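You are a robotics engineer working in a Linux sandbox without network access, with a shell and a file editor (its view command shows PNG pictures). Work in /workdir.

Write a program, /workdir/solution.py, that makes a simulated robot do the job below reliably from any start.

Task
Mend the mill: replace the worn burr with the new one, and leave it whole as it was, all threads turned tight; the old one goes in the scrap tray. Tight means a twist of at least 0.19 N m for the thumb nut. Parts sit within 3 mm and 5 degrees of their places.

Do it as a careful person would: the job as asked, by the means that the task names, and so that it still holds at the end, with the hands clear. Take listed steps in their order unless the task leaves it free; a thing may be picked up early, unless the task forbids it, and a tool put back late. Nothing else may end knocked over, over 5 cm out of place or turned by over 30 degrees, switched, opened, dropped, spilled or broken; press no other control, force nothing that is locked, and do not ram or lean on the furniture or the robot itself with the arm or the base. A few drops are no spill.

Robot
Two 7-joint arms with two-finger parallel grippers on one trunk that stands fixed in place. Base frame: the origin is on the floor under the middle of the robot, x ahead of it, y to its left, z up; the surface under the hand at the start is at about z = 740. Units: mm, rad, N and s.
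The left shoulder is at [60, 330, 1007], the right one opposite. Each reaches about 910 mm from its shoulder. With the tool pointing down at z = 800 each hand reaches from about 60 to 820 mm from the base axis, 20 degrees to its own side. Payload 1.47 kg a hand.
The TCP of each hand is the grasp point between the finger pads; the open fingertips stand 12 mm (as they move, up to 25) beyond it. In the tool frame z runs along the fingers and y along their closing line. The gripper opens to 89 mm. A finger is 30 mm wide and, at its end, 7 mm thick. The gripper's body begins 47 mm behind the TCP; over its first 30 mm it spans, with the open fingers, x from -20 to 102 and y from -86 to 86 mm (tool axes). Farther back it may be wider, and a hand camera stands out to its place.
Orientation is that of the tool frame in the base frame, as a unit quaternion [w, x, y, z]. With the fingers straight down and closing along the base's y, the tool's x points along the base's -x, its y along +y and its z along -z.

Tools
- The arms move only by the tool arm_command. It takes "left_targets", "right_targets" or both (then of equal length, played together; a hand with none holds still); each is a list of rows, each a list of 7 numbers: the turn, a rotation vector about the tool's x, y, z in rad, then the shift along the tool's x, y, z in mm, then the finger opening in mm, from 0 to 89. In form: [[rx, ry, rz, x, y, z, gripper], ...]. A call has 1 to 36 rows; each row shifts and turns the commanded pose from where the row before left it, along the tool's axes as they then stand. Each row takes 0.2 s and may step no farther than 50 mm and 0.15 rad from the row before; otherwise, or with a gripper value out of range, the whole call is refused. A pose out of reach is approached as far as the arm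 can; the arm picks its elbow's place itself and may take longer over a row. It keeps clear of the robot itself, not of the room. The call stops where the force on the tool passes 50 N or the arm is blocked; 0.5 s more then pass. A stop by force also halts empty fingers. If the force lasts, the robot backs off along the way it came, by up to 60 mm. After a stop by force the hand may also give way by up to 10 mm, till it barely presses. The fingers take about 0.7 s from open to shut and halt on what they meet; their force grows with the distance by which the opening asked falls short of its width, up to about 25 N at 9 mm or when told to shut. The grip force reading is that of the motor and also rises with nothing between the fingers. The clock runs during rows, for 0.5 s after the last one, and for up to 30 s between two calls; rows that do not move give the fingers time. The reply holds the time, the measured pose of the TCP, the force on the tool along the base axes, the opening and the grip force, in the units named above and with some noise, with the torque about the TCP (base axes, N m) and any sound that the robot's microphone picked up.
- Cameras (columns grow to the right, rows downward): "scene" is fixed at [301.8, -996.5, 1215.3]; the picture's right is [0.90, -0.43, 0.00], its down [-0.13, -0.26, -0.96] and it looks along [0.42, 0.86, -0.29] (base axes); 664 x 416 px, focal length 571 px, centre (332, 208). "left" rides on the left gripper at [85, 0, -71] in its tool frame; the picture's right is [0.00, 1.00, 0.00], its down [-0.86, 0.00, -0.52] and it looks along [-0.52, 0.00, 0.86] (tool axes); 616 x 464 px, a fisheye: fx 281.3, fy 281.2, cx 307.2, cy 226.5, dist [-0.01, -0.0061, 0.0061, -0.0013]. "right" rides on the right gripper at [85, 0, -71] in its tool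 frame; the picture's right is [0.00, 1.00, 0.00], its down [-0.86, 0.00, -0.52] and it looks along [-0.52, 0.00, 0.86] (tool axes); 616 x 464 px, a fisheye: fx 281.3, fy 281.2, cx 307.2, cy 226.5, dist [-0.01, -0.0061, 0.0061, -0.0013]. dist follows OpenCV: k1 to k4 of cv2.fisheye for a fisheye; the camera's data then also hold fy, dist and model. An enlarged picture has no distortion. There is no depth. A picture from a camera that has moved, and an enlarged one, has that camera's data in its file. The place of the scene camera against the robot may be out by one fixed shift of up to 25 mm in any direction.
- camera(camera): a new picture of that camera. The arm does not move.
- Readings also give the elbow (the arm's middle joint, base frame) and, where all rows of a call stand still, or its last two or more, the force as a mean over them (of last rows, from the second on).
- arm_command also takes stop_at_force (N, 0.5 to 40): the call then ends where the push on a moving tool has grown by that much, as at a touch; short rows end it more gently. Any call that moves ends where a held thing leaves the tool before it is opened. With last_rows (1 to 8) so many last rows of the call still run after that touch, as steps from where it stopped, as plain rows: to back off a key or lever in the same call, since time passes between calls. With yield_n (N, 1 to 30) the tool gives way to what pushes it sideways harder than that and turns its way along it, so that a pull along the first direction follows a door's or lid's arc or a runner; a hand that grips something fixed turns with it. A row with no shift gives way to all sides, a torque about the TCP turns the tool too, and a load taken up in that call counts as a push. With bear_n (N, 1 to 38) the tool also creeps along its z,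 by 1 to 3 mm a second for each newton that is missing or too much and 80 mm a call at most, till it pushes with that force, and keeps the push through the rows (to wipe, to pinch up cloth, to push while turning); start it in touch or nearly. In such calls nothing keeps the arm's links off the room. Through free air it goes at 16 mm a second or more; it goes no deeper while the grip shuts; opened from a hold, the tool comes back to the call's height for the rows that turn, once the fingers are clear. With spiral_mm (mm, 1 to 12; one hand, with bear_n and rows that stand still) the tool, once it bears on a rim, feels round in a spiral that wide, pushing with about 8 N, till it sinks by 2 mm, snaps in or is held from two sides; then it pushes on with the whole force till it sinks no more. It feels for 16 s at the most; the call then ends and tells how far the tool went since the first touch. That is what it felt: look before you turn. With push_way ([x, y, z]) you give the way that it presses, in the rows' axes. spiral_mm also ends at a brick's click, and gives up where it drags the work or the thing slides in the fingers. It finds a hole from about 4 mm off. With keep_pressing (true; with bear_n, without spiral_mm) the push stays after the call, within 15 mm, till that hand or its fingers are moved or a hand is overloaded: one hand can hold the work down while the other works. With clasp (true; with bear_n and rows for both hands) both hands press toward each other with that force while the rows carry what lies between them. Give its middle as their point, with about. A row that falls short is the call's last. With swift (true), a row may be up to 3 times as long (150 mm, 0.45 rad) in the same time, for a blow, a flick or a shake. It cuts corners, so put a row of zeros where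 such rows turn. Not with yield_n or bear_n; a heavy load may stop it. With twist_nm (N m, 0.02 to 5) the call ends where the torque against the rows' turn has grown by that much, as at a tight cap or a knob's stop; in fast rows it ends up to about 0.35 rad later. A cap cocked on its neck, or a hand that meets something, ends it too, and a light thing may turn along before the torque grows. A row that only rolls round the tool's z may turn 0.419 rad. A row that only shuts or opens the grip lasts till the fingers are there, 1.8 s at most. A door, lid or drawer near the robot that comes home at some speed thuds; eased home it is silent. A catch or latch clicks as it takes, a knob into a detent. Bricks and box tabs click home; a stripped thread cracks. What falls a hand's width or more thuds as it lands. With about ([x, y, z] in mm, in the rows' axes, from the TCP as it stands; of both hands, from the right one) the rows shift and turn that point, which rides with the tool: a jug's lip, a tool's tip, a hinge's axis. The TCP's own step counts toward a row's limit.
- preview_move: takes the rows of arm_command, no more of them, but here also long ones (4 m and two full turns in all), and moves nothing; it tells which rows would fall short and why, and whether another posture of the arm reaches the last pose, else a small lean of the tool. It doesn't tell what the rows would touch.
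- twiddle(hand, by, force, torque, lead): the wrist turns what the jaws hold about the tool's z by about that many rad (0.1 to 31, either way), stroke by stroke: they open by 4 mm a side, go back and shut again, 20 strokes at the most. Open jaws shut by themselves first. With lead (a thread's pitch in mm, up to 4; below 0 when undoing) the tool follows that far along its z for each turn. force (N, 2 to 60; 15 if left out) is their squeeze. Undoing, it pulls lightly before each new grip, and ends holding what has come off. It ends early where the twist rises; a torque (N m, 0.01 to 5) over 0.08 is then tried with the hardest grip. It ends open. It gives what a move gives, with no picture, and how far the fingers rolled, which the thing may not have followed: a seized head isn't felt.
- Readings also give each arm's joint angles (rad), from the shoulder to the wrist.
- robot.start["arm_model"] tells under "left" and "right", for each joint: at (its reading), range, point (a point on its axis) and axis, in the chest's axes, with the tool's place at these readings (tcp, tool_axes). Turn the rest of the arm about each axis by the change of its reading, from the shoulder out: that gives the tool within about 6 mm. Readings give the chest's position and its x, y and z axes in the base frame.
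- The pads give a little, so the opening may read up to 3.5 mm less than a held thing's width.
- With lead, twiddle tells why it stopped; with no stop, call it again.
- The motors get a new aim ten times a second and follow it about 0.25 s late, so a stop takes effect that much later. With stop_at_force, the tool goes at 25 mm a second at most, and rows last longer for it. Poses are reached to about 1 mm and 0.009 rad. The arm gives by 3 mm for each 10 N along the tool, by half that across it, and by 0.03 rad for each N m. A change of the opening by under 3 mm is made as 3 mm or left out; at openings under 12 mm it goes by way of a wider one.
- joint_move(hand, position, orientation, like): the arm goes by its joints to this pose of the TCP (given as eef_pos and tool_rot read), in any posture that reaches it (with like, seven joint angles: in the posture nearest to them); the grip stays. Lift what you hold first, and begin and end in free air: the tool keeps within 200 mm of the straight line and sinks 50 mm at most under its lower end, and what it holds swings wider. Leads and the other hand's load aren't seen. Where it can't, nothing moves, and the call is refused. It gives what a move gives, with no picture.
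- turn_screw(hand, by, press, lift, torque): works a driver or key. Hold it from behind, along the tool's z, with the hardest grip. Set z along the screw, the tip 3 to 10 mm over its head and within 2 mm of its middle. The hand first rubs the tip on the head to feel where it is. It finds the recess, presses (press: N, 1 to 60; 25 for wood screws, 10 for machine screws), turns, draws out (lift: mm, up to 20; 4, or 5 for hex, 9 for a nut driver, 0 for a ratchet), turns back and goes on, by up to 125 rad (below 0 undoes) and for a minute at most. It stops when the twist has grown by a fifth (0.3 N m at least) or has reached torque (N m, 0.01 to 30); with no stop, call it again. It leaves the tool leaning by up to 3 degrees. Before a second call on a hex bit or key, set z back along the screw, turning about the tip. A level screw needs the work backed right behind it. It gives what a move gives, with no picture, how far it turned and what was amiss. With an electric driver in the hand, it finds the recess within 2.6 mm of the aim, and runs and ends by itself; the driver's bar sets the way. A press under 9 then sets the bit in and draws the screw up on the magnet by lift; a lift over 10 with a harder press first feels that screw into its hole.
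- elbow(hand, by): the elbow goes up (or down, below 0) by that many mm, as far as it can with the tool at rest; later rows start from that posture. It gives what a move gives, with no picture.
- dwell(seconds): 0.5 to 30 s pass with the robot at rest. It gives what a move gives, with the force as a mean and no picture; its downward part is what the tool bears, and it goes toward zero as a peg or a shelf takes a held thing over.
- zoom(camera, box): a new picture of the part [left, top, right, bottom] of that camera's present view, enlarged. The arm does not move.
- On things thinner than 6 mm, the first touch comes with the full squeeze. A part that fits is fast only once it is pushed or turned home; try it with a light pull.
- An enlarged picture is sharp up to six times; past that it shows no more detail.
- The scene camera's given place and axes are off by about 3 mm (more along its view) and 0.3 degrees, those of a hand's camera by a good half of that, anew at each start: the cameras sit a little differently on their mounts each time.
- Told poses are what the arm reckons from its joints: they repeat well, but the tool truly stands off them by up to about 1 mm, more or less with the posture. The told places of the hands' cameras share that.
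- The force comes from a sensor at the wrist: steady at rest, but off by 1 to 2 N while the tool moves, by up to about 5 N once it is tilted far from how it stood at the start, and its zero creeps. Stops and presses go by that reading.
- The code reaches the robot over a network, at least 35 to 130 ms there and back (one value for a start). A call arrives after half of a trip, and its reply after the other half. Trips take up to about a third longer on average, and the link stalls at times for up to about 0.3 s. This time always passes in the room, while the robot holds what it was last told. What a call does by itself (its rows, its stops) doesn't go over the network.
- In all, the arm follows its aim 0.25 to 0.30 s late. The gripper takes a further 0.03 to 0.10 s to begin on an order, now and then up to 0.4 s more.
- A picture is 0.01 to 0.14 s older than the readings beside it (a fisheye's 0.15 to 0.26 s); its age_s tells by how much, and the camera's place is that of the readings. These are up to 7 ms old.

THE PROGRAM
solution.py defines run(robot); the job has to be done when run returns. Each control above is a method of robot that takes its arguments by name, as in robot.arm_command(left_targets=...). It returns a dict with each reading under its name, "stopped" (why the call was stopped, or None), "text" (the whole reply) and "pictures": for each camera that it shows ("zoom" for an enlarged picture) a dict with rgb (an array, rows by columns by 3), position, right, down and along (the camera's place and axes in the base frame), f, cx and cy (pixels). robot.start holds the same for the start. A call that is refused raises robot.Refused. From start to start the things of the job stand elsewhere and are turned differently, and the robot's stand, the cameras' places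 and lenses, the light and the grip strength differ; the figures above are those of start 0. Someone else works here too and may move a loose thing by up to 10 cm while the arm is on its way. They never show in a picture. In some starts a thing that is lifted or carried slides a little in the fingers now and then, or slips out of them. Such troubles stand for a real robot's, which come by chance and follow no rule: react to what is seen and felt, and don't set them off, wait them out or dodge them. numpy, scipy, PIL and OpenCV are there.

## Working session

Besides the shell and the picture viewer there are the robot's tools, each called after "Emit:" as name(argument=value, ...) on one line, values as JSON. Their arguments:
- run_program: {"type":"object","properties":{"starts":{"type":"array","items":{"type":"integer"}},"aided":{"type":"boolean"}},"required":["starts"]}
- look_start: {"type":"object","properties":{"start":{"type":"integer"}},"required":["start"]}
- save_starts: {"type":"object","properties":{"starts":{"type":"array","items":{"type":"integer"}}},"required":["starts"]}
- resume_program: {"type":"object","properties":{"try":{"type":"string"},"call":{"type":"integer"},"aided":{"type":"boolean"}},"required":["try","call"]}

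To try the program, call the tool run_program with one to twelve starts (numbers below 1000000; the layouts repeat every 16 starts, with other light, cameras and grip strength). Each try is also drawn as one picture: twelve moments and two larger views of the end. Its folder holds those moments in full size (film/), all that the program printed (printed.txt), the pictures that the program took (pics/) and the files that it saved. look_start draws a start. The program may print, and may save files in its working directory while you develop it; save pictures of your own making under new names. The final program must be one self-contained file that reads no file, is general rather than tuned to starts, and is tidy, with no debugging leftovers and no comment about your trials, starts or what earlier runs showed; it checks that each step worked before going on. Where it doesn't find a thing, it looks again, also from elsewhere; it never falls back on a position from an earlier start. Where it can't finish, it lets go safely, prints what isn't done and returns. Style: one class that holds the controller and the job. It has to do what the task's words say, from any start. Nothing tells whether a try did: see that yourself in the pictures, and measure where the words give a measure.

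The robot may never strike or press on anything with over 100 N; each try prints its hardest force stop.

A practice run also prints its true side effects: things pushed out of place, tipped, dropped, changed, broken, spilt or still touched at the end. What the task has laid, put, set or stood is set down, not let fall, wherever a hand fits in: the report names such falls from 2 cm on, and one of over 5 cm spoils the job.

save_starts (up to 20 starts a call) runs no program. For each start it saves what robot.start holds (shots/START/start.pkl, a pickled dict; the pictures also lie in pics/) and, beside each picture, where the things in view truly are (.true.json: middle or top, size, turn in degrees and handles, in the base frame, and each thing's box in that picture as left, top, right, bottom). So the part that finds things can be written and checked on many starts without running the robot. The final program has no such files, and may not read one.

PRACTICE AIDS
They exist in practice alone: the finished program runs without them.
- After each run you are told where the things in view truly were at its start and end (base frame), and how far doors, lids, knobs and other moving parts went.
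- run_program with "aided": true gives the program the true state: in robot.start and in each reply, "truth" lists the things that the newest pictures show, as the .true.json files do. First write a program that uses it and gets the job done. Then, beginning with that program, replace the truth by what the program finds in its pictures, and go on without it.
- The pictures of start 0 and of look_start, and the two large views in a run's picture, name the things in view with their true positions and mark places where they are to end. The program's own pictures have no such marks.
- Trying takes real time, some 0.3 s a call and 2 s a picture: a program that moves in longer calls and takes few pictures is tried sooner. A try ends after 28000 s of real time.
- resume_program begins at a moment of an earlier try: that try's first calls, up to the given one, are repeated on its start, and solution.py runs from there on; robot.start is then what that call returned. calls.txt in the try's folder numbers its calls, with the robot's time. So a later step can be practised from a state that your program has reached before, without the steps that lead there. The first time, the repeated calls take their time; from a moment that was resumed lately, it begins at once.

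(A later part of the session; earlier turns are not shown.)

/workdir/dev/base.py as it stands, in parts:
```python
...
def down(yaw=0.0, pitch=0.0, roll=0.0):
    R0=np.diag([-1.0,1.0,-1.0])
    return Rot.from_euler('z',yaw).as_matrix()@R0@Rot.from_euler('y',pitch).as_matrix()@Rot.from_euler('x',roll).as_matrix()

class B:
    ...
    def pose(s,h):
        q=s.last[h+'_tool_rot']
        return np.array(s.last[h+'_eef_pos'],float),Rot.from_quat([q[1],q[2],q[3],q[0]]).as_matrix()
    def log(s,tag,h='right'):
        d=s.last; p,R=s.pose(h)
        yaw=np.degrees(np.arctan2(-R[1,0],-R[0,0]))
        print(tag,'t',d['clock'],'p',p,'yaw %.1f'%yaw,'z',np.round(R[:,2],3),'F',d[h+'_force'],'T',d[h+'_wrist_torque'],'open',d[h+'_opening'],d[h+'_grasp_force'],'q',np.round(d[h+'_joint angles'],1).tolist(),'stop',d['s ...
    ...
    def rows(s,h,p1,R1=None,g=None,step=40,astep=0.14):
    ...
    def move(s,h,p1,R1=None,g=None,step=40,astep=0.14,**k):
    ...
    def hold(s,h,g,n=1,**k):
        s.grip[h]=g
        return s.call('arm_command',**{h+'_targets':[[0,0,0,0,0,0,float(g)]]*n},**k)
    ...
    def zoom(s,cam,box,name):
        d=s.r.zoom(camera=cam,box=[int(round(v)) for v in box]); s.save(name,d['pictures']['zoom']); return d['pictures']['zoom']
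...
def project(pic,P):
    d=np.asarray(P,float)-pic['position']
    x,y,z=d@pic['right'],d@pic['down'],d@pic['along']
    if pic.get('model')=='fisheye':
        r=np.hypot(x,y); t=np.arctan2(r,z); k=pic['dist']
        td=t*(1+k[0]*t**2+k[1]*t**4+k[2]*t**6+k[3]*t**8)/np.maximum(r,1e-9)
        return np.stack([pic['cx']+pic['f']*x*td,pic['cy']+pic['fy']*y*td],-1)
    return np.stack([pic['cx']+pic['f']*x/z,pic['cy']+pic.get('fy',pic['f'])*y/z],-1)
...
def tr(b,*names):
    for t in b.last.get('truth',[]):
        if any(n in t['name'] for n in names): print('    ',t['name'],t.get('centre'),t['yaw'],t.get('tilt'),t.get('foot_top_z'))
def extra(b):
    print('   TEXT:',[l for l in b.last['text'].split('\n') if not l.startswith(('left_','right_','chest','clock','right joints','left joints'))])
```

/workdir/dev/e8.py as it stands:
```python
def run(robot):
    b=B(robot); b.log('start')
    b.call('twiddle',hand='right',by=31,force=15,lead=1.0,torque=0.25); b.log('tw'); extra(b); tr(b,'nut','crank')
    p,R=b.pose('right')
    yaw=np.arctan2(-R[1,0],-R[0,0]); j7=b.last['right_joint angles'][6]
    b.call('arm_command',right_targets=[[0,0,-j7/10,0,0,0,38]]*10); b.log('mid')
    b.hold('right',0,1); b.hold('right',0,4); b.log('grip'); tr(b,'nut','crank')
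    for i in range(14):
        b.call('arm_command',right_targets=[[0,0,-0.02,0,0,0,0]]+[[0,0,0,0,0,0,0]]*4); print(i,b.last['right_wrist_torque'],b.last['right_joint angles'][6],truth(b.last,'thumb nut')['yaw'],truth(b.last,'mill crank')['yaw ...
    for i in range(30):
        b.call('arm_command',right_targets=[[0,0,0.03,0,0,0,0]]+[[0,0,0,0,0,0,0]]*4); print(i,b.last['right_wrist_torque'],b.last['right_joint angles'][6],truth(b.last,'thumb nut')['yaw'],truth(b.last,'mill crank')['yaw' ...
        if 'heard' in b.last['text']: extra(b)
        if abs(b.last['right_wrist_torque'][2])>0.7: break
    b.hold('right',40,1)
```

```bash
cd /workdir; d=$(ls -d runs/* | tail -1); cd $d; head -14 printed.txt | cut -c1-260
```

```text
start t 704.9 p [ 679.3 -110.2  924.7] yaw 28.9 z [ 0.016 -0.004 -1.   ] F [-0.4, 0.3, 0.5] T [-0.04, -0.06, 0.01] open 35.9 0.2 q [0.6, 0.7, -0.4, 1.2, 0.3, 1.3, 2.8] stop None
tw t 724.8 p [ 679.4 -110.2  925. ] yaw -167.4 z [ 0.022  0.    -1.   ] F [-0.5, 0.2, 0.6] T [-0.03, -0.07, 0.0] open 35.9 0.1 q [0.3, 0.7, 0.1, 1.2, -0.1, 1.2, 0.2] stop the twist at the wrist rose to the torque asked for
   TEXT: ['fingers rolled: 0.175', 'strokes: 2', 'stopped: the twist at the wrist rose to the torque asked for']
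     mill crank [680.0, -153.0, 902.0] -90.0 0 [883.0, 921.0]
     thumb nut [680.0, -110.0, 905.0] 80.0 0 [897.0, 914.0]
mid t 727.4 p [ 679.5 -110.5  925. ] yaw -158.6 z [ 0.02   0.004 -1.   ] F [-0.5, 0.5, 0.6] T [-0.08, -0.07, -0.01] open 35.9 0.1 q [0.3, 0.7, 0.1, 1.2, -0.1, 1.2, 0.0] stop None
grip t 729.9 p [ 679.5 -110.3  925. ] yaw -158.6 z [ 0.02   0.004 -1.   ] F [-0.9, 0.5, 0.9] T [-0.13, -0.14, -0.04] open 25.2 25.1 q [0.3, 0.7, 0.1, 1.2, -0.1, 1.2, 0.0] stop None
     mill crank [680.0, -153.0, 902.0] -90.0 0 [883.0, 921.0]
     thumb nut [680.0, -110.0, 905.0] 80.0 0 [897.0, 914.0]
0 [-0.09, -0.09, -0.1] -0.01 81.0 -90.0
1 [-0.01, -0.15, -0.1] -0.031 82.0 -90.0
2 [-0.05, -0.05, -0.14] -0.047 83.0 -90.0
3 [-0.01, -0.05, -0.08] -0.07 84.0 -90.0
4 [0.06, 0.05, -0.1] -0.089 86.0 -90.0
```

```bash
cd /workdir
cat > dev/a1.py <<'E'
SH={'right':np.array([60,-330,1007.]),'left':np.array([60,330,1007.])}
class A(B):
    def __init__(s,robot):
        B.__init__(s,robot); s.T={}; s.held=None; s.k=0; s.note()
        st=robot.start; s.mount={}
        for h in SH:
            p,R=s.pose(h); c=st['pictures'][h]
            s.mount[h]=(dict((k,v) for k,v in c.items() if k!='rgb'),R.T@(c['position']-p),[R.T@c[k] for k in('right','down','along')])
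    def note(s):
        for t in s.last.get('truth',[]):
            o=s.T.get(t['name']); c=t.get('centre',t.get('top'))
            if o and (s.held is None or s.held[1]!=t['name']) and np.linalg.norm(np.array(c)-o.get('centre',o.get('top')))>8: print('MOVED',s.last['clock'],t['name'],o.get('centre',o.get('top')),'->',c,t['yaw'],t.get('tilt'),'seen',o['t'])
            s.T[t['name']]=dict(t,t=s.last['clock'])
        if 'heard' in s.last['text']: print('HEARD',s.last['clock'],[l for l in s.last['text'].split('\n') if 'heard' in l])
        if s.held:
            h,n,ref=s.held; t=s.T[n]; p,R=s.pose(h)
            rel=R.T@(np.array(t['centre'])-p)
            if ref is not None and (np.linalg.norm(rel-ref[0])>2.2 or abs(t['tilt']-ref[1])>2): print('SLID',s.last['clock'],n,np.round(ref[0],1),np.round(rel,1),'tilt',t['tilt'],'yaw',t['yaw'],t['centre'],'open',s.last[h+'_opening'],s.last[h+'_grasp_force'],'tcp',p,s.last['stopped']); ref=None
            if ref is None: s.held=(h,n,(rel,t['tilt']))
    def call(s,name,**k):
        B.call(s,name,**k); s.note(); return s.last
    def cam(s,h):
        p,R=s.pose(h); c,t,ax=s.mount[h]
        return dict(c,position=p+R@t,right=R@ax[0],down=R@ax[1],along=R@ax[2])
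    def keep(s,h,tag,pic):
        s.k+=1
        pickle.dump(dict(pic,rgb=cv2.imencode('.jpg',pic['rgb'],[1,97])[1],tool=s.pose(h),opening=s.last[h+'_opening'],truth=dict(s.T),hand=h),open('%02d_%s.pkl'%(s.k,tag),'wb'))
    def look(s,h,tag,P=None,mm=None):
        s.hold(h,s.grip[h],1) if False else None
        s.call('dwell',seconds=0.5)
        if P is None: d=s.r.camera(camera=h); s.keep(h,tag,d['pictures'][h]); return
        c=s.cam(h); u,v=project(c,P); half=max(52,c['f']*mm/np.linalg.norm(P-c['position']))
        d=s.r.zoom(camera=h,box=[int(max(0,u-half)),int(max(0,v-half)),int(min(616,u+half)),int(min(464,v+half))]); s.keep(h,tag,d['pictures']['zoom'])
    def foot(s,n):
        t=s.T[n]; c=np.array(t['centre'],float); c[2]=t['foot_top_z'][0]
        if n=='mill crank': a=np.radians(t['yaw']); c[:2]-=43*np.array([np.cos(a),np.sin(a)])
        return c
    def yawto(s,h,yaw,p=None,g=None):
        p0,R0=s.cmd[h]; n=int(np.ceil(abs(yaw-s.yaw[h])/1.5)); y0=s.yaw[h]
        for i in range(n): s.move(h,p0 if p is None else p0+(p-p0)*(i+1)/n,down(y0+(yaw-y0)*(i+1)/n),g,astep=0.149)
        if n==0: s.move(h,p0 if p is None else p,down(yaw),g)
        s.yaw[h]=yaw
    def roll(s,h,a,g,dz=0,**k):
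        n=int(np.ceil(abs(a)/0.41)); rows=[[0,0,0,0,0,0,g]] if g!=s.grip[h] else []
        if dz: rows.append([0,0,0,0,0,dz,g])
        s.grip[h]=g
        s.call('arm_command',**{h+'_targets':rows+[[0,0,a/n,0,0,0,g]]*n},**k)
        p,R=s.cmd[h]
        if s.last['stopped']:
            Rm=s.pose(h)[1]; y=np.arctan2(-Rm[1,0],-Rm[0,0]); c=s.yaw[h]-a/2; s.yaw[h]=c+(y-c+np.pi)%(2*np.pi)-np.pi
            s.cmd[h]=(p+R[:,2]*dz,down(s.yaw[h]))
        else: s.cmd[h]=(p+R[:,2]*dz,R@Rot.from_rotvec([0,0,a]).as_matrix()); s.yaw[h]-=a
    def grab(s,h,n):
        s.hold(h,0,1); s.held=(h,n,None); s.note(); s.log('grab '+n,h)
    def check(s,h):
        if s.last[h+'_opening']<4:
            n=s.held[1]; s.held=None; s.call('dwell',seconds=2); print('LOST',n,s.T[n]); s.look(h,'lost'); raise Lost(n)
    def park(s,h,n,P,gh,g,z=740,off=np.zeros(3)):
        s.move(h,[P[0],P[1],s.cmd[h][0][2]]+off); s.check(h)
        s.move(h,[P[0],P[1],z+gh+12]+off); s.check(h)
        s.move(h,[P[0],P[1],z+gh-5]+off,step=3,stop_at_force=3); s.check(h); s.held=None
        s.hold(h,g,1); s.log('parked '+n,h); tr(s,n)
class Lost(Exception): pass
GH={'thumb nut':27,'mill crank':26.5,'worn burr':60,'new burr':60}
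def run(robot):
    s=A(robot); s.yaw={'left':0,'right':0}; h='right'
    try: job(s)
    except Lost as e: print('END lost',e)
def job(s):
    h='right'; M=s.foot('thumb nut')*[1,1,0]; up=lambda z:np.array([0,0,z],float)
    s.move('left',[330,380,1100],down()); s.look('left','overL')
    s.move(h,[560,M[1]-120,1100],down()); s.look(h,'over')
    s.move(h,M+up(1030)); s.look(h,'cal',M+up(860),95)
    s.move(h,M+up(950)); s.look(h,'cal',M+up(885),62)
    for y in (1,2,3): s.roll(h,np.pi/2,89.); s.look(h,'cal',M+up(885),62)
    s.move(h,M+up(1030)); s.look(h,'cal',M+up(860),95)
    j=s.last['right_joint angles'][6]; s.roll(h,2.8-j,40.)
    s.move(h,M+up(924),down(s.yaw[h])); s.log('nut')
    for i in range(12):
        s.roll(h,-5.6,0.,dz=-0.6)
        if i>=5:
            p=s.cmd[h][0]; s.move(h,p+up(3.5),step=2); s.log('pull'); tr(s,'nut')
            if s.last['right_force'][2]>-4: break
            s.move(h,p)
        s.roll(h,5.6,36.,dz=-0.3)
    s.held=(h,'thumb nut',None); s.note()
    s.move(h,M+up(945)); s.check(h)
    spots=[]
    def spot(r):
        obs=[(M,85)]+[(s.foot('new burr'),30),(np.array(s.T['scrap']['top']),90)]+spots
        G=np.array([[x,y,0] for x in range(400,620,10) for y in range(-450,120,10)],float)
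        cl=np.min([np.linalg.norm((G-o)[:,:2],axis=1)-ro for o,ro in obs],0)-r
        P=G[np.argmin(np.linalg.norm(G-M,axis=1)+10*np.maximum(0,75-cl))]; spots.append((P,r)); return P
    s.yawto(h,0.); s.look(h,'nut_in',s.pose(h)[0]-up(20),35)
    s.park(h,'thumb nut',spot(15),27,45)
    s.move(h,s.cmd[h][0]*[1,1,0]+up(955)); s.yawto(h,-np.pi/2,M+up(955)); s.look(h,'crank_on',M+up(890),70)
    s.move(h,M+up(909.5)); s.grab(h,'mill crank'); s.move(h,M+up(945),step=8); s.check(h)
    s.park(h,'mill crank',spot(55)+[0,43,0],26.5,45)
    s.move(h,s.cmd[h][0]*[1,1,0]+up(960))
    def pinch(F,yaw):
        H=down(yaw,0,np.radians(38))
        if H[1,2]<0: H=down(yaw,0,-np.radians(38))
        z=H[:,2]; u=z*[1,1,0]/np.linalg.norm(z[:2]); return F-u*44+up(58)-z*3,H
    def take_hopper(F,tag):
        p,H=pinch(F,HY); z=H[:,2]
        s.yawto(h,HY,(p-z*55)*[1,1,0]+up(max(970,s.cmd[h][0][2])),26.)
        s.move(h,p-z*55,H); s.look(h,tag,F+up(45),75); s.log('hop pre')
        s.move(h,p,H,step=12); s.grab(h,'brass hopper'); return p-F
    HY=np.radians(-170)
    off=take_hopper(M+up(809),'hop_on')
    s.move(h,M+off+up(830),step=5); s.move(h,M+off+up(922),step=25); s.check(h); s.look(h,'hop_in',M+up(960),75)
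    s.park(h,'brass hopper',spot(60),off[2],26,off=off*[1,1,0])
    s.move(h,s.cmd[h][0]-s.cmd[h][1][:,2]*55); s.move(h,s.cmd[h][0]*[1,1,0]+up(970),down(HY))
    s.yawto(h,0.,M+up(960),45.); s.look(h,'worn_on',M+up(850),70)
    s.move(h,M+up(875)); s.move(h,M+up(865),step=3,stop_at_force=5); s.log('worn'); s.grab(h,'worn burr')
    s.move(h,M+up(980),step=15); s.check(h); s.look(h,'worn_in',s.pose(h)[0]-up(35),45)
    W=np.array([470,min(M[1]+170,150),0.]); G=[W+[dx,dy,0] for dx in(-40,0,40,80) for dy in(-40,0,40)]
    W=max(G,key=lambda g:min(np.linalg.norm((g-o)[:2])-r for o,r in spots+[(M,85),(np.array(s.T['scrap']['top']),90)])-5*max(0,np.linalg.norm((g-SH[h])[:2])-670))
    s.park(h,'worn burr',W,60,50)
    s.move(h,W+up(980)); s.move(h,[450,-300,1020])
    def pick(h,n,yaw=0.):
        for t in range(3):
            F=s.foot(n); s.yawto(h,yaw,F*[1,1,0]+up(980),55.); s.look(h,n.split()[0]+'_high',F+up(15),110)
            F=s.foot(n); s.move(h,F+up(GH[n]+50)); s.look(h,n.split()[0]+'_low',F+up(GH[n]-35),70 if 'crank' in n else 40)
            if np.linalg.norm(F-s.foot(n))>3: continue
            s.move(h,F+up(GH[n]),step=25)
            if np.linalg.norm(F-s.foot(n))>3: s.move(h,F+up(GH[n]+50)); continue
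            s.grab(h,n); return
    pick('left','worn burr'); s.move('left',s.cmd['left'][0]+up(70)); s.check('left')
    T=np.array(s.T['scrap']['top']); s.move('left',T*[1,1,0]+up(870)); s.look('left','tray'); s.check('left')
    s.park('left','worn burr',np.array(s.T['scrap']['top']),60,50,z=744); s.move('left',s.cmd['left'][0]+up(120)); s.look('left','tray_done'); s.move('left',[330,380,1100])
    def fit(n,seat,gh,off=np.zeros(3),g=45):
        s.move(h,s.cmd[h][0]*[1,1,0]+up(920+gh)); s.check(h)
        s.move(h,M+off+up(920+gh)); s.check(h)
        s.look(h,n.split()[0]+'_fit',M+up(925),75 if 'hopper' in n else 55)
        s.move(h,M+off+up(seat+gh-4)+(M-s.foot(n))*[1,1,0]*(np.linalg.norm((M-s.foot(n))[:2])>1.9),step=5,stop_at_force=6); s.log('fit '+n); tr(s,n); s.check(h)
        if s.foot(n)[2]>seat+2:
            s.call('arm_command',right_targets=[[0,0,0,0,0,0,0]]*3,bear_n=8,spiral_mm=3); extra(s); s.cmd[h]=s.pose(h); s.log('spiral'); tr(s,n)
            s.move(h,s.cmd[h][0]*[1,1,0]+up(seat+gh-4),step=5,stop_at_force=6); s.log('fit '+n); tr(s,n)
        s.held=None
        if g: s.hold(h,g,1)
    if np.linalg.norm((s.foot('new burr')-SH[h])[:2])>700: print('far burr'); return
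    pick(h,'new burr'); fit('new burr',805,60); s.move(h,M+up(970)); s.look(h,'new_on',M+up(850),70)
    off=take_hopper(s.foot('brass hopper'),'hop_low'); fit('brass hopper',809,off[2],off*[1,1,0],26)
    s.move(h,s.cmd[h][0]-s.cmd[h][1][:,2]*55); s.move(h,s.cmd[h][0]*[1,1,0]+up(970),down(HY))
    pick(h,'mill crank',np.radians(s.T['mill crank']['yaw'])); s.move(h,s.cmd[h][0]*[1,1,0]+up(946)); s.yawto(h,-np.pi/2); fit('mill crank',883,26.5); s.move(h,M+up(970)); s.look(h,'crank_done',M+up(890),70)
    pick(h,'thumb nut'); fit('thumb nut',903,27,g=0)
    for i in range(12):
        j=s.last['right_joint angles'][6]; s.roll(h,2.8-j,0.,dz=0.6,twist_nm=0.15); s.log('on'); tr(s,'nut')
        if s.last['stopped']: break
        s.roll(h,-5.6,36.,dz=0.3)
    s.hold(h,36,1); j=s.last['right_joint angles'][6]; s.roll(h,0.01-j,36.); s.hold(h,0,1)
    for i in range(6):
        s.call('arm_command',right_targets=[[0,0,0.03,0,0,0,0]]*4+[[0]*7]*2); print(s.last['right_wrist_torque'][2],s.T['thumb nut']['yaw'],s.T['mill crank']['yaw'])
    s.hold(h,45,1); s.cmd[h]=s.pose(h); s.move(h,M+up(970)); s.look(h,'done',M+up(890),70); print('END done')
E
cat dev/base.py dev/a1.py > solution.py
```

```text
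(no output)
```

Emit:
run_program(starts=[0], aided=true)

```text
start 0: the program ran to its end; ended at 81 s after 47 calls; force stops 1, the hardest at 53 N; side effects: ml hopper is still touched; picture: runs/010_start0/film.png
truly, at the start (base frame, mm): new burr middle [655.0, -271.0, 763.0], turned -21.0 degrees; brass hopper middle [680.0, -110.0, 839.0], turned -90.0 degrees; mill crank middle [680.0, -153.0, 902.0], turned -90.0 degrees; thumb nut middle [680.0, -110.0, 905.0], turned -90.0 degrees; worn burr middle [680.0, -110.0, 828.0], turned -90.0 degrees; scrap top [583.0, 268.0, 744.0], turned -121.0 degrees
truly, at the end (base frame, mm): new burr middle [655.0, -271.0, 763.0], turned -21.0 degrees; brass hopper middle [683.0, -108.0, 842.0], turned -90.0 degrees; mill crank middle [681.0, -154.0, 899.0], turned -89.0 degrees; thumb nut middle [680.0, -110.0, 911.0], turned 51.0 degrees; worn burr middle [680.0, -110.0, 828.0], turned -90.0 degrees; scrap top [583.0, 268.0, 744.0], turned -121.0 degrees; leaflet middle [930.0, -376.0, 873.0], turned -77.0 degrees; scrap tray middle [583.0, 268.0, 752.0], turned -121.0 degrees
nut t 26.6 p [ 679.6 -110.2  923.7] yaw 24.0 z [ 0.  0. -1.] F [-0.3, 0.3, 0.1] T [-0.04, -0.06, 0.0] open 40.3 0.0 q [0.9, 1.1, -1.3, 1.1, 1.0, 1.6, 2.6] stop None
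pull t 72.0 p [ 680.6 -109.9  929.9] yaw -14.9 z [ 0.002 -0.    -1.   ] F [4.3, 0.6, -3.8] T [-0.01, -0.11, 0.0] open 23.9 24.5 q [0.7, 0.8, -0.6, 1.1, 0.4, 1.4, -2.7] stop None
     thumb nut [680.0, -110.0, 911.0] 9.0 0 [902.0, 919.0]
SLID 75.8 thumb nut [ 0.6 -0.3 18.9] [-3.6  0.  20.3] tilt 0 yaw 23.0 [680.0, -110.0, 911.0] open 23.9 24.1 tcp [ 676.  -110.2  931.2] stopped in row 2 (right hand): the force on the tool passed its limit at 53 N (the readings are from after the stop); the commanded pose is now the measured one
SLID 77.0 thumb nut [-3.6  0.  20.3] [-49.8  25.4 -12.3] tilt 0 yaw 51.0 [680.0, -110.0, 911.0] open 0.0 19.3 tcp [ 631.3 -136.4  896.5] stopped in row 3 (right hand): the held thing left the tool; the commanded pose is now the measured one
LOST thumb nut {'name': 'thumb nut', 'centre': [680.0, -110.0, 911.0], 'size': [26.0, 26.0, 17.0], 'yaw': 51.0, 'tilt': 0, 'foot_top_z': [902.0, 919.0], 't': 79.6}
END lost thumb nut
```

```bash
cd /workdir; d=$(ls -d runs/* | tail -1); cd $d; head -40 printed.txt | cut -c1-200 | sed 's/ z \[[^]]*\]//'
```

```text
nut t 26.6 p [ 679.6 -110.2  923.7] yaw 24.0 F [-0.3, 0.3, 0.1] T [-0.04, -0.06, 0.0] open 40.3 0.0 q [0.9, 1.1, -1.3, 1.1, 1.0, 1.6, 2.6] stop None
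pull t 72.0 p [ 680.6 -109.9  929.9] yaw -14.9 F [4.3, 0.6, -3.8] T [-0.01, -0.11, 0.0] open 23.9 24.5 q [0.7, 0.8, -0.6, 1.1, 0.4, 1.4, -2.7] stop None
     thumb nut [680.0, -110.0, 911.0] 9.0 0 [902.0, 919.0]
SLID 75.8 thumb nut [ 0.6 -0.3 18.9] [-3.6  0.  20.3] tilt 0 yaw 23.0 [680.0, -110.0, 911.0] open 23.9 24.1 tcp [ 676.  -110.2  931.2] stopped in row 2 (right hand): the force on the tool passed its l
SLID 77.0 thumb nut [-3.6  0.  20.3] [-49.8  25.4 -12.3] tilt 0 yaw 51.0 [680.0, -110.0, 911.0] open 0.0 19.3 tcp [ 631.3 -136.4  896.5] stopped in row 3 (right hand): the held thing left the tool; th
LOST thumb nut {'name': 'thumb nut', 'centre': [680.0, -110.0, 911.0], 'size': [26.0, 26.0, 17.0], 'yaw': 51.0, 'tilt': 0, 'foot_top_z': [902.0, 919.0], 't': 79.6}
END lost thumb nut
```

```bash
cd /workdir
python3 - <<'E'
s=open('dev/a1.py').read()
s=s.replace("""        s.roll(h,-5.6,0.,dz=-0.6)
        if i>=5:
            p=s.cmd[h][0]; s.move(h,p+up(3.5),step=2); s.log('pull'); tr(s,'nut')
            if s.last['right_force'][2]>-4: break
            s.move(h,p)
        s.roll(h,5.6,36.,dz=-0.3)""","""        s.roll(h,-4.6,0.,dz=-0.5)
        if i>=8:
            p=s.cmd[h][0]; s.move(h,p+up(8),step=1.2,stop_at_force=9); s.log('pull'); tr(s,'nut')
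            if not s.last['stopped']: break
            s.move(h,p)
        s.roll(h,4.6,36.,dz=-0.23)""")
s=s.replace("s.roll(h,2.8-j,40.)","s.roll(h,2.3-j,40.)").replace("s.roll(h,2.8-j,0.,dz=0.6,twist_nm=0.15)","s.roll(h,2.3-j,0.,dz=0.5,twist_nm=0.15)").replace("s.roll(h,-5.6,36.,dz=0.3)","s.roll(h,-4.6,36.,dz=0.23)")
s=s.replace("B.call(s,name,**k); s.note(); return s.last","""B.call(s,name,**k); s.note()
        if s.last['stopped'] and 'its limit' in s.last['stopped']: s.log('HARD'); raise Lost('hard')
        if s.last['stopped'] and 'left the tool' in s.last['stopped']: s.log('LEFT'); s.check(s.held[0],True)
        return s.last""")
s=s.replace("def check(s,h):\n        if s.last[h+'_opening']<4:","def check(s,h,sure=False):\n        if sure or s.last[h+'_opening']<4:")
open('dev/a1.py','w').write(s)
E
cat dev/base.py dev/a1.py > solution.py
```

```text
(no output)
```

Emit:
run_program(starts=[0,3], aided=true)

```text
start 0: the program ran to its end; ended at 357 s after 212 calls; force stops 0; side effects: none; picture: runs/011_start0/film.png
truly, at the start (base frame, mm): new burr middle [655.0, -271.0, 763.0], turned -21.0 degrees; brass hopper middle [680.0, -110.0, 839.0], turned -90.0 degrees; mill crank middle [680.0, -153.0, 902.0], turned -90.0 degrees; thumb nut middle [680.0, -110.0, 905.0], turned -90.0 degrees; worn burr middle [680.0, -110.0, 828.0], turned -90.0 degrees; scrap top [583.0, 268.0, 744.0], turned -121.0 degrees
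truly, at the end (base frame, mm): new burr middle [680.0, -110.0, 828.0], turned -21.0 degrees; brass hopper middle [680.0, -109.0, 839.0], turned -88.0 degrees; mill crank middle [680.0, -153.0, 902.0], turned -91.0 degrees; thumb nut middle [680.0, -110.0, 905.0], turned 146.0 degrees; worn burr middle [583.0, 268.0, 767.0], turned -90.0 degrees; scrap top [584.0, 268.0, 744.0], turned -121.0 degrees; leaflet middle [930.0, -376.0, 873.0], turned -77.0 degrees; scrap tray middle [584.0, 268.0, 752.0], turned -121.0 degrees
, 1.3, -2.8] stop stopped in row 5 (right hand): the force on the tool changed by as much as was asked; the 
     thumb nut [680.0, -110.0, 911.0] 157.0 0 [903.0, 920.0]
on t 280.0 p [ 680.1 -109.8  929.5] yaw 67.4 z [ 0.001 -0.002 -1.   ] F [0.2, -0.2, -2.5] T [-0.01, 0.04, 0.02] open 23.9 24.7 q [0.8, 0.9, -0.8, 1.1, 0.6, 1.4, 2.0] stop None
     thumb nut [680.0, -110.0, 911.0] -136.0 0 [902.0, 919.0]
on t 287.1 p [ 680.2 -110.   929.3] yaw 65.3 z [ 0.002  0.001 -1.   ] F [-0.3, 0.3, 0.0] T [-0.05, 0.01, 0.01] open 24.4 24.7 q [0.8, 0.9, -0.8, 1.1, 0.6, 1.4, 2.1] stop None
     thumb nut [680.0, -110.0, 910.0] -45.0 0 [901.0, 918.0]
on t 294.3 p [ 680.2 -110.4  928.6] yaw 65.7 z [-0.002 -0.001 -1.   ] F [-1.8, -1.3, 0.8] T [-0.09, 0.11, 0.02] open 24.7 24.9 q [0.8, 0.9, -0.9, 1.1, 0.6, 1.4, 2.0] stop None
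     thumb nut [680.0, -110.0, 909.0] 50.0 0 [901.0, 918.0]
on t 301.5 p [ 680.4 -109.9  927.5] yaw 65.3 z [ 0.002  0.001 -1.   ] F [0.0, 0.4, -0.2] T [-0.02, 0.07, -0.02] open 25.5 25.0 q [0.8, 0.9, -0.8, 1.1, 0.6, 1.4, 2.1] stop None
     thumb nut [680.0, -110.0, 908.0] 145.0 0 [900.0, 917.0]
on t 308.8 p [ 680.3 -109.9  926.9] yaw 65.5 z [-0.001  0.002 -1.   ] F [-0.1, -0.4, 0.0] T [-0.01, 0.06, -0.01] open 26.0 24.8 q [0.8, 0.9, -0.9, 1.1, 0.6, 1.4, 2.0] stop None
     thumb nut [680.0, -110.0, 908.0] -118.0 0 [899.0, 916.0]
on t 316.6 p [ 680.3 -110.1  926.3] yaw 65.4 z [ 0.002  0.001 -1.   ] F [-0.4, 0.2, -0.2] T [-0.03, 0.05, -0.02] open 26.0 24.7 q [0.8, 0.9, -0.9, 1.1, 0.6, 1.4, 2.0] stop None
     thumb nut [680.0, -110.0, 907.0] -21.0 0 [898.0, 915.0]
on t 324.2 p [ 679.9 -110.4  925.3] yaw 65.0 z [-0.001 -0.006 -1.   ] F [-1.8, -1.8, 0.0] T [-0.06, 0.0, 0.02] open 25.5 25.1 q [0.8, 0.9, -0.9, 1.1, 0.6, 1.4, 2.1] stop None
     thumb nut [680.0, -110.0, 906.0] 76.0 0 [898.0, 915.0]
on t 331.8 p [ 680.1 -110.2  924.6] yaw 65.3 z [ 0.002  0.001 -1.   ] F [0.0, -0.1, 0.0] T [0.01, 0.02, 0.01] open 23.9 25.1 q [0.8, 0.9, -0.9, 1.1, 0.6, 1.4, 2.1] stop None
     thumb nut [680.0, -110.0, 906.0] 176.0 0 [897.0, 914.0]
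on t 337.1 p [ 680.  -109.9  924.8] yaw -47.2 z [ 0.    -0.004 -1.   ] F [1.6, 1.0, 0.1] T [-0.03, 0.03, -0.1] open 24.4 24.6 q [0.4, 0.7, -0.1, 1.1, 0.1, 1.3, -2.0] stop stopped in row 5 (right hand): the torque grew by the amount asked; the commanded pose is 
     thumb nut [680.0, -110.0, 905.0] 151.0 0 [897.0, 914.0]
0.09 151.0 -90.0
-0.08 151.0 -90.0
-0.05 151.0 -90.0
0.29 149.0 -90.0
0.28 146.0 -91.0
0.22 146.0 -91.0
END done

start 3: the program crashed; ended at 156 s after 92 calls; force stops 0; side effects: ml worn is still touched; picture: runs/011_start3/film.png
truly, at the start (base frame, mm): new burr middle [534.0, -170.0, 763.0], turned 54.0 degrees; brass hopper middle [630.0, -60.0, 839.0], turned -90.0 degrees; mill crank middle [630.0, -103.0, 902.0], turned -90.0 degrees; thumb nut middle [630.0, -60.0, 905.0], turned -90.0 degrees; worn burr middle [630.0, -60.0, 828.0], turned -90.0 degrees; scrap top [622.0, 381.0, 744.0], turned -87.0 degrees
truly, at the end (base frame, mm): new burr middle [534.0, -170.0, 763.0], turned 54.0 degrees; brass hopper middle [410.0, -281.0, 770.0], turned -89.0 degrees; mill crank middle [611.0, -310.0, 759.0], turned -90.0 degrees; thumb nut middle [480.0, 30.0, 748.0], turned 104.0 degrees; worn burr middle [494.0, 82.0, 944.0], turned -90.0 degrees; scrap top [622.0, 381.0, 744.0], turned -87.0 degrees; scrap tray middle [622.0, 381.0, 752.0], turned -87.0 degrees
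's line, as far along as the tool got
parked mill crank t 114.8 p [ 610.6 -266.8  766.1] yaw -90.2 z [-0.    -0.003 -1.   ] F [-0.2, 0.3, -0.4] T [-0.04, -0.03, -0.02] open 45.1 0.0 q [2.3, -1.2, -1.8, 1.8, -1.3, 1.3, -0.7] stop None
     mill crank [611.0, -310.0, 759.0] -90.0 0 [740.0, 778.0]
hop pre t 122.7 p [ 643.4 -138.5  912. ] yaw -169.8 z [-0.106  0.606 -0.789] F [-0.1, -0.9, 0.4] T [0.07, -0.02, -0.03] open 26.4 0.1 q [2.4, -1.2, -1.7, 1.5, -0.6, 1.2, 0.4] stop None
grab brass hopper t 125.6 p [ 637.3 -104.5  870. ] yaw -169.7 z [-0.107  0.609 -0.786] F [-0.6, 1.1, 2.9] T [0.16, -0.04, -0.03] open 7.2 22.7 q [2.4, -1.3, -1.7, 1.6, -0.7, 1.1, 0.4] stop None
parked brass hopper t 138.1 p [ 417.1 -324.6  801.1] yaw -170.2 z [-0.106  0.611 -0.785] F [-0.5, -1.0, 0.4] T [0.07, -0.07, -0.07] open 25.9 0.0 q [1.4, -1.4, -1.7, 2.4, -0.9, 1.2, 0.2] stop None
     brass hopper [410.0, -281.0, 770.0] -89.0 0 [740.0, 800.0]
worn t 149.8 p [630.1 -60.  865.2] yaw -0.2 z [ 0.002  0.002 -1.   ] F [-0.1, -0.1, 0.4] T [0.0, -0.01, -0.01] open 44.9 0.1 q [2.8, -1.3, -1.6, 1.4, -1.3, 1.6, -2.1] stop None
grab worn burr t 151.0 p [630.1 -59.9 865.2] yaw -0.1 z [ 0.002  0.002 -1.   ] F [-0.3, -0.2, 0.4] T [0.02, 0.0, 0.0] open 22.1 22.6 q [2.8, -1.3, -1.6, 1.4, -1.3, 1.6, -2.1] stop None
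SHORT [ 64.   -68.4    0.47]
   TEXT: ['right hand out of reach, approached as far as the arm can: row 6 (row 6: joint 1 at its end (1 is at the shoulder); short by 20.0 mm and 0.0 rad)']
short t 156.2 p [494.   81.6 980.5] yaw -0.1 z [ 0.     0.002 -1.   ] F [0.6, -0.2, -2.4] T [0.03, 0.08, -0.01] open 22.1 22.7 q [3.1, -1.0, -1.6, 1.4, -1.0, 1.6, -1.9] stop None
Traceback (most recent call last):
  File "solution.py", line 149, in run
    try: job(s)
         ~~~^^^
  File "solution.py", line 201, in job
    s.park(h,'worn burr',W,60,50)
    ~~~~~~^^^^^^^^^^^^^^^^^^^^^^^
  File "solution.py", line 141, in park
    s.move(h,[P[0],P[1],s.cmd[h][0][2]]+off); s.check(h)
    ~~~~~~^^^^^^^^^^^^^^^^^^^^^^^^^^^^^^^^^^
  File "solution.py", line 47, in move
    if np.linalg.norm(e)>3: print('SHORT',e); extra(s); s.log('short',h); raise RuntimeError('short')
                                                                          ^^^^^^^^^^^^^^^^^^^^^^^^^^^
RuntimeError: short
```

```bash
cd /workdir; d=$(ls -d runs/* | tail -2 | head -1); cd $d; cat printed.txt | sed 's/ z \[[^]]*\]//; s/ T \[[^]]*\]//; s/stop stopped in row/STOP/; s/(right hand): the force on the tool changed.*//' | cut -c1-170
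```

```text
nut t 25.5 p [ 679.8 -110.   924.9] yaw 52.6 F [0.0, 0.2, 0.4] open 40.3 0.0 q [0.9, 1.1, -1.3, 1.1, 1.0, 1.6, 2.2] stop None
pull t 89.4 p [ 679.7 -109.9  937.2] yaw -43.7 F [0.0, 0.0, -0.4] open 24.4 25.0 q [0.8, 0.8, -0.7, 1.1, 0.5, 1.4, -2.3] stop None
     thumb nut [680.0, -110.0, 919.0] 111.0 0 [911.0, 928.0]
parked thumb nut t 99.4 p [ 530.3 -198.9  766.1] yaw -0.0 F [-0.1, 0.0, 0.2] open 45.2 0.1 q [0.7, 0.4, -0.4, 2.2, 0.3, 0.6, -3.1] stop None
     thumb nut [530.0, -199.0, 748.0] 155.0 0 [740.0, 757.0]
grab mill crank t 108.2 p [ 680.3 -110.7  909.2] yaw -90.0 F [2.1, 0.3, 0.2] open 23.9 24.2 q [0.6, 0.8, -0.5, 1.2, 0.4, 1.3, -1.4] stop None
SLID 115.2 mill crank [-43.3  -0.3   9.1] [-42.5  -0.7   7.1] tilt 0 yaw -90.0 [480.0, -29.0, 759.0] open 23.9 24.9 tcp [480.7  13.5 766.3] stopped in row 6 
parked mill crank t 116.4 p [480.1  13.  766. ] yaw -90.0 F [0.1, 0.0, 0.1] open 45.2 0.0 q [1.0, 0.6, -0.4, 1.9, 0.3, 0.7, -1.1] stop None
     mill crank [480.0, -29.0, 759.0] -90.0 0 [740.0, 778.0]
hop pre t 123.3 p [ 693.5 -188.8  912.5] yaw -169.9 F [0.2, 0.2, 0.3] open 26.5 0.1 q [0.3, 0.8, -0.4, 1.2, 0.9, 1.5, -0.5] stop None
grab brass hopper t 126.2 p [ 687.7 -154.7  870.2] yaw -170.2 F [0.7, 2.3, 2.8] open 7.3 25.1 q [0.3, 0.8, -0.4, 1.3, 1.0, 1.4, -0.5] stop None
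parked brass hopper t 136.8 p [ 516.7 -395.9  801.7] yaw -170.1 F [0.1, 0.1, 0.1] open 26.0 0.1 q [0.1, 0.6, -0.6, 1.9, 0.8, 1.3, -1.1] stop None
     brass hopper [509.0, -353.0, 770.0] -89.0 0 [740.0, 800.0]
worn t 148.3 p [ 680.3 -109.6  864.4] yaw -0.1 F [0.1, 0.3, 0.3] open 44.7 0.1 q [0.4, 0.8, -0.2, 1.3, 0.1, 1.1, -2.9] stop None
grab worn burr t 149.5 p [ 680.3 -109.6  864.5] yaw -0.1 F [0.5, 0.5, 0.3] open 22.1 24.6 q [0.4, 0.8, -0.2, 1.3, 0.1, 1.1, -2.9] stop None
parked worn burr t 159.9 p [430.  100.4 799.5] yaw -0.1 F [0.1, 0.1, 0.1] open 49.7 0.0 q [0.9, 0.5, -0.0, 1.8, 0.0, 0.8, -2.3] stop None
     worn burr [430.0, 100.0, 763.0] -90.0 0 [740.0, 786.0]
grab worn burr t 175.0 p [429.7  99.6 799.8] yaw -0.1 F [-1.3, 0.2, -0.2] open 22.1 24.7 q [0.9, 0.2, -0.3, 2.4, 0.1, 0.6, -2.7] stop None
parked worn burr t 184.0 p [583.1 267.6 804. ] yaw -0.1 F [-0.2, -0.2, -0.3] open 49.7 0.2 q [0.2, 0.4, -0.1, 2.0, 0.1, 0.7, -3.1] stop None
     worn burr [583.0, 268.0, 767.0] -90.0 0 [744.0, 790.0]
grab new burr t 198.5 p [ 655.3 -271.   799.8] yaw -0.1 F [-0.4, 0.4, 0.4] open 22.1 25.0 q [0.1, 0.6, -0.0, 1.7, 0.0, 0.8, -3.1] stop None
fit new burr t 209.8 p [ 680.3 -110.6  864.6] yaw -0.1 F [0.4, 0.6, -1.9] open 22.1 25.2 q [0.3, 0.8, 0.1, 1.3, -0.0, 1.1, -2.8] STOP 24 
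     new burr [680.0, -110.0, 828.0] -21.0 0 [805.0, 851.0]
hop pre t 222.2 p [ 523.4 -431.5  843.7] yaw -169.7 F [0.5, 0.2, 0.1] open 25.5 0.1 q [-0.1, 0.5, -0.4, 1.8, 0.7, 1.4, -1.0] stop None
grab brass hopper t 225.0 p [ 517.1 -397.6  800.6] yaw -170.0 F [0.3, 1.7, 2.4] open 7.3 24.5 q [-0.1, 0.5, -0.4, 1.9, 0.8, 1.3, -1.0] stop None
fit brass hopper t 235.6 p [ 688.4 -151.5  870.1] yaw -169.7 F [0.3, 0.0, -2.3] open 7.3 24.8 q [0.2, 0.8, -0.2, 1.3, 0.8, 1.3, -0.4] STOP 24 
     brass hopper [680.0, -109.0, 839.0] -88.0 0 [809.0, 869.0]
grab mill crank t 248.4 p [479.4  14.1 766.4] yaw -90.2 F [0.0, 0.0, 0.4] open 23.9 24.9 q [0.8, 0.5, -0.1, 1.9, 0.1, 0.7, -0.9] stop None
fit mill crank t 256.8 p [ 680.6 -110.2  909.4] yaw -89.9 F [0.4, -1.0, 3.4] open 23.9 24.4 q [0.5, 0.7, -0.2, 1.2, 0.1, 1.2, -1.3] stop None
     mill crank [681.0, -153.0, 902.0] -89.0 0 [883.0, 921.0]
grab thumb nut t 270.4 p [ 530.1 -199.4  767.4] yaw 0.1 F [0.5, 0.1, 0.1] open 23.9 24.8 q [0.3, 0.4, -0.0, 2.2, 0.0, 0.6, -2.9] stop None
fit thumb nut t 276.6 p [ 680.5 -110.1  930.6] yaw 0.1 F [0.7, 0.2, 0.5] open 23.9 25.1 q [0.4, 0.7, -0.0, 1.1, 0.0, 1.3, -2.8] STOP 5 
     thumb nut [680.0, -110.0, 911.0] 157.0 0 [903.0, 920.0]
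on t 280.0 p [ 680.1 -109.8  929.5] yaw 67.4 F [0.2, -0.2, -2.5] open 23.9 24.7 q [0.8, 0.9, -0.8, 1.1, 0.6, 1.4, 2.0] stop None
     thumb nut [680.0, -110.0, 911.0] -136.0 0 [902.0, 919.0]
on t 287.1 p [ 680.2 -110.   929.3] yaw 65.3 F [-0.3, 0.3, 0.0] open 24.4 24.7 q [0.8, 0.9, -0.8, 1.1, 0.6, 1.4, 2.1] stop None
     thumb nut [680.0, -110.0, 910.0] -45.0 0 [901.0, 918.0]
on t 294.3 p [ 680.2 -110.4  928.6] yaw 65.7 F [-1.8, -1.3, 0.8] open 24.7 24.9 q [0.8, 0.9, -0.9, 1.1, 0.6, 1.4, 2.0] stop None
     thumb nut [680.0, -110.0, 909.0] 50.0 0 [901.0, 918.0]
on t 301.5 p [ 680.4 -109.9  927.5] yaw 65.3 F [0.0, 0.4, -0.2] open 25.5 25.0 q [0.8, 0.9, -0.8, 1.1, 0.6, 1.4, 2.1] stop None
     thumb nut [680.0, -110.0, 908.0] 145.0 0 [900.0, 917.0]
on t 308.8 p [ 680.3 -109.9  926.9] yaw 65.5 F [-0.1, -0.4, 0.0] open 26.0 24.8 q [0.8, 0.9, -0.9, 1.1, 0.6, 1.4, 2.0] stop None
     thumb nut [680.0, -110.0, 908.0] -118.0 0 [899.0, 916.0]
on t 316.6 p [ 680.3 -110.1  926.3] yaw 65.4 F [-0.4, 0.2, -0.2] open 26.0 24.7 q [0.8, 0.9, -0.9, 1.1, 0.6, 1.4, 2.0] stop None
     thumb nut [680.0, -110.0, 907.0] -21.0 0 [898.0, 915.0]
on t 324.2 p [ 679.9 -110.4  925.3] yaw 65.0 F [-1.8, -1.8, 0.0] open 25.5 25.1 q [0.8, 0.9, -0.9, 1.1, 0.6, 1.4, 2.1] stop None
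     thumb nut [680.0, -110.0, 906.0] 76.0 0 [898.0, 915.0]
on t 331.8 p [ 680.1 -110.2  924.6] yaw 65.3 F [0.0, -0.1, 0.0] open 23.9 25.1 q [0.8, 0.9, -0.9, 1.1, 0.6, 1.4, 2.1] stop None
     thumb nut [680.0, -110.0, 906.0] 176.0 0 [897.0, 914.0]
on t 337.1 p [ 680.  -109.9  924.8] yaw -47.2 F [1.6, 1.0, 0.1] open 24.4 24.6 q [0.4, 0.7, -0.1, 1.1, 0.1, 1.3, -2.0] STOP 5 (right hand): the torque grew by the amount 
     thumb nut [680.0, -110.0, 905.0] 151.0 0 [897.0, 914.0]
0.09 151.0 -90.0
-0.08 151.0 -90.0
-0.05 151.0 -90.0
0.29 149.0 -90.0
0.28 146.0 -91.0
0.22 146.0 -91.0
END done
```

```bash
cd /workdir
python3 - <<'E'
s=open('dev/a1.py').read()
old=s[s.index("    s.move('left',[330,380,1100]"):s.index("    j=s.last['right_joint angles'][6]; s.roll(h,2.3-j,40.)")]
new="""    def jm(h,p,yaw):
        q=Rot.from_matrix(down(yaw)).as_quat(); d=np.array(p)-SH[h]; az=np.arctan2(d[1],d[0]); sd=1 if h=='left' else -1
        s.call('joint_move',hand=h,position=list(map(float,p)),orientation=[q[3],q[0],q[1],q[2]],like=[float(-sd*az),0.3,0,1.5,0,1.2,float(sd*(yaw-az)-np.pi)]); s.yaw[h]=yaw; s.log('jm',h)
    LH=[540,430,1040]; RH=[540,-400,1020]
    jm('left',LH,np.pi/2); s.look('left','overL')
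    jm(h,[600,M[1]+60,1080],-np.pi/2); s.look(h,'over')
    s.move(h,M+up(1030)); s.look(h,'cal',M+up(860),95)
    s.move(h,M+up(950)); s.roll(h,-0.6,89.); s.look(h,'cal',M+up(885),62)
    for y in (1,2): s.roll(h,1.8,89.); s.look(h,'cal',M+up(885),62)
    s.move(h,M+up(1030)); s.look(h,'cal',M+up(860),95)
"""
s=s.replace(old,new)
s=s.replace("2.3-j","2.0-j").replace("4.6,","4.0,").replace("if i>=8:","if i>=9:").replace("dz=-0.5","dz=-0.45").replace("dz=-0.23","dz=-0.2").replace("dz=0.5","dz=0.45").replace("dz=0.23","dz=0.2").replace("range(12)","range(14)")
s=s.replace("s.yawto(h,0.); s.look(h,'nut_in'","s.yawto(h,-np.pi/2); s.look(h,'nut_in'")
s=s.replace("s.yawto(h,0.,M+up(960),45.)","s.yawto(h,-np.pi/2,M+up(960),45.)")
s=s.replace("s.move(h,[450,-300,1020])","s.move(h,RH)").replace("s.move('left',[330,380,1100])","s.move('left',LH)")
s=s.replace("def pick(h,n,yaw=0.):","def pick(h,n,yaw=-np.pi/2):").replace("pick('left','worn burr')","pick('left','worn burr',np.pi/2)")
s=s.replace("""    for i in range(6):
        s.call('arm_command',right_targets=[[0,0,0.03,0,0,0,0]]*4+[[0]*7]*2); print(s.last['right_wrist_torque'][2],s.T['thumb nut']['yaw'],s.T['mill crank']['yaw'])""","""    L=[]
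    for i in range(14):
        s.call('arm_command',right_targets=[[0,0,0.04,0,0,0,0]]*2+[[0]*7]*2); L.append((s.last['right_wrist_torque'][2],s.last['right_opening'],int(s.T['thumb nut']['yaw']),int(s.T['mill crank']['yaw'])))
    print('TIGHT',s.last['right_grasp_force'],L)""")
s=s.replace("s.hold(h,0,1); s.held=(h,n,None); s.note(); s.log('grab '+n,h)","s.hold(h,0,1); s.held=(h,n,None); s.note(); s.log('grab '+n,h)")
open('dev/a1.py','w').write(s)
E
cat dev/base.py dev/a1.py > solution.py
cat > dev/sum.sh <<'E'
#!/bin/bash
# summary of runs with prefix $1, pattern $2
for d in /workdir/runs/$1_*; do echo "== $(basename $d)"; grep -E "${2:-SLID|MOVED|LOST|HEARD|END|SHORT|HARD|LEFT|spiral|far burr|Error}" $d/printed.txt | sed 's/ z \[[^]]*\]//; s/stopped in row/STOP/; s/hand): the force on the tool changed.*//' | cut -c1-${3:-230}; done
E
chmod +x dev/sum.sh
```

```text
(no output)
```

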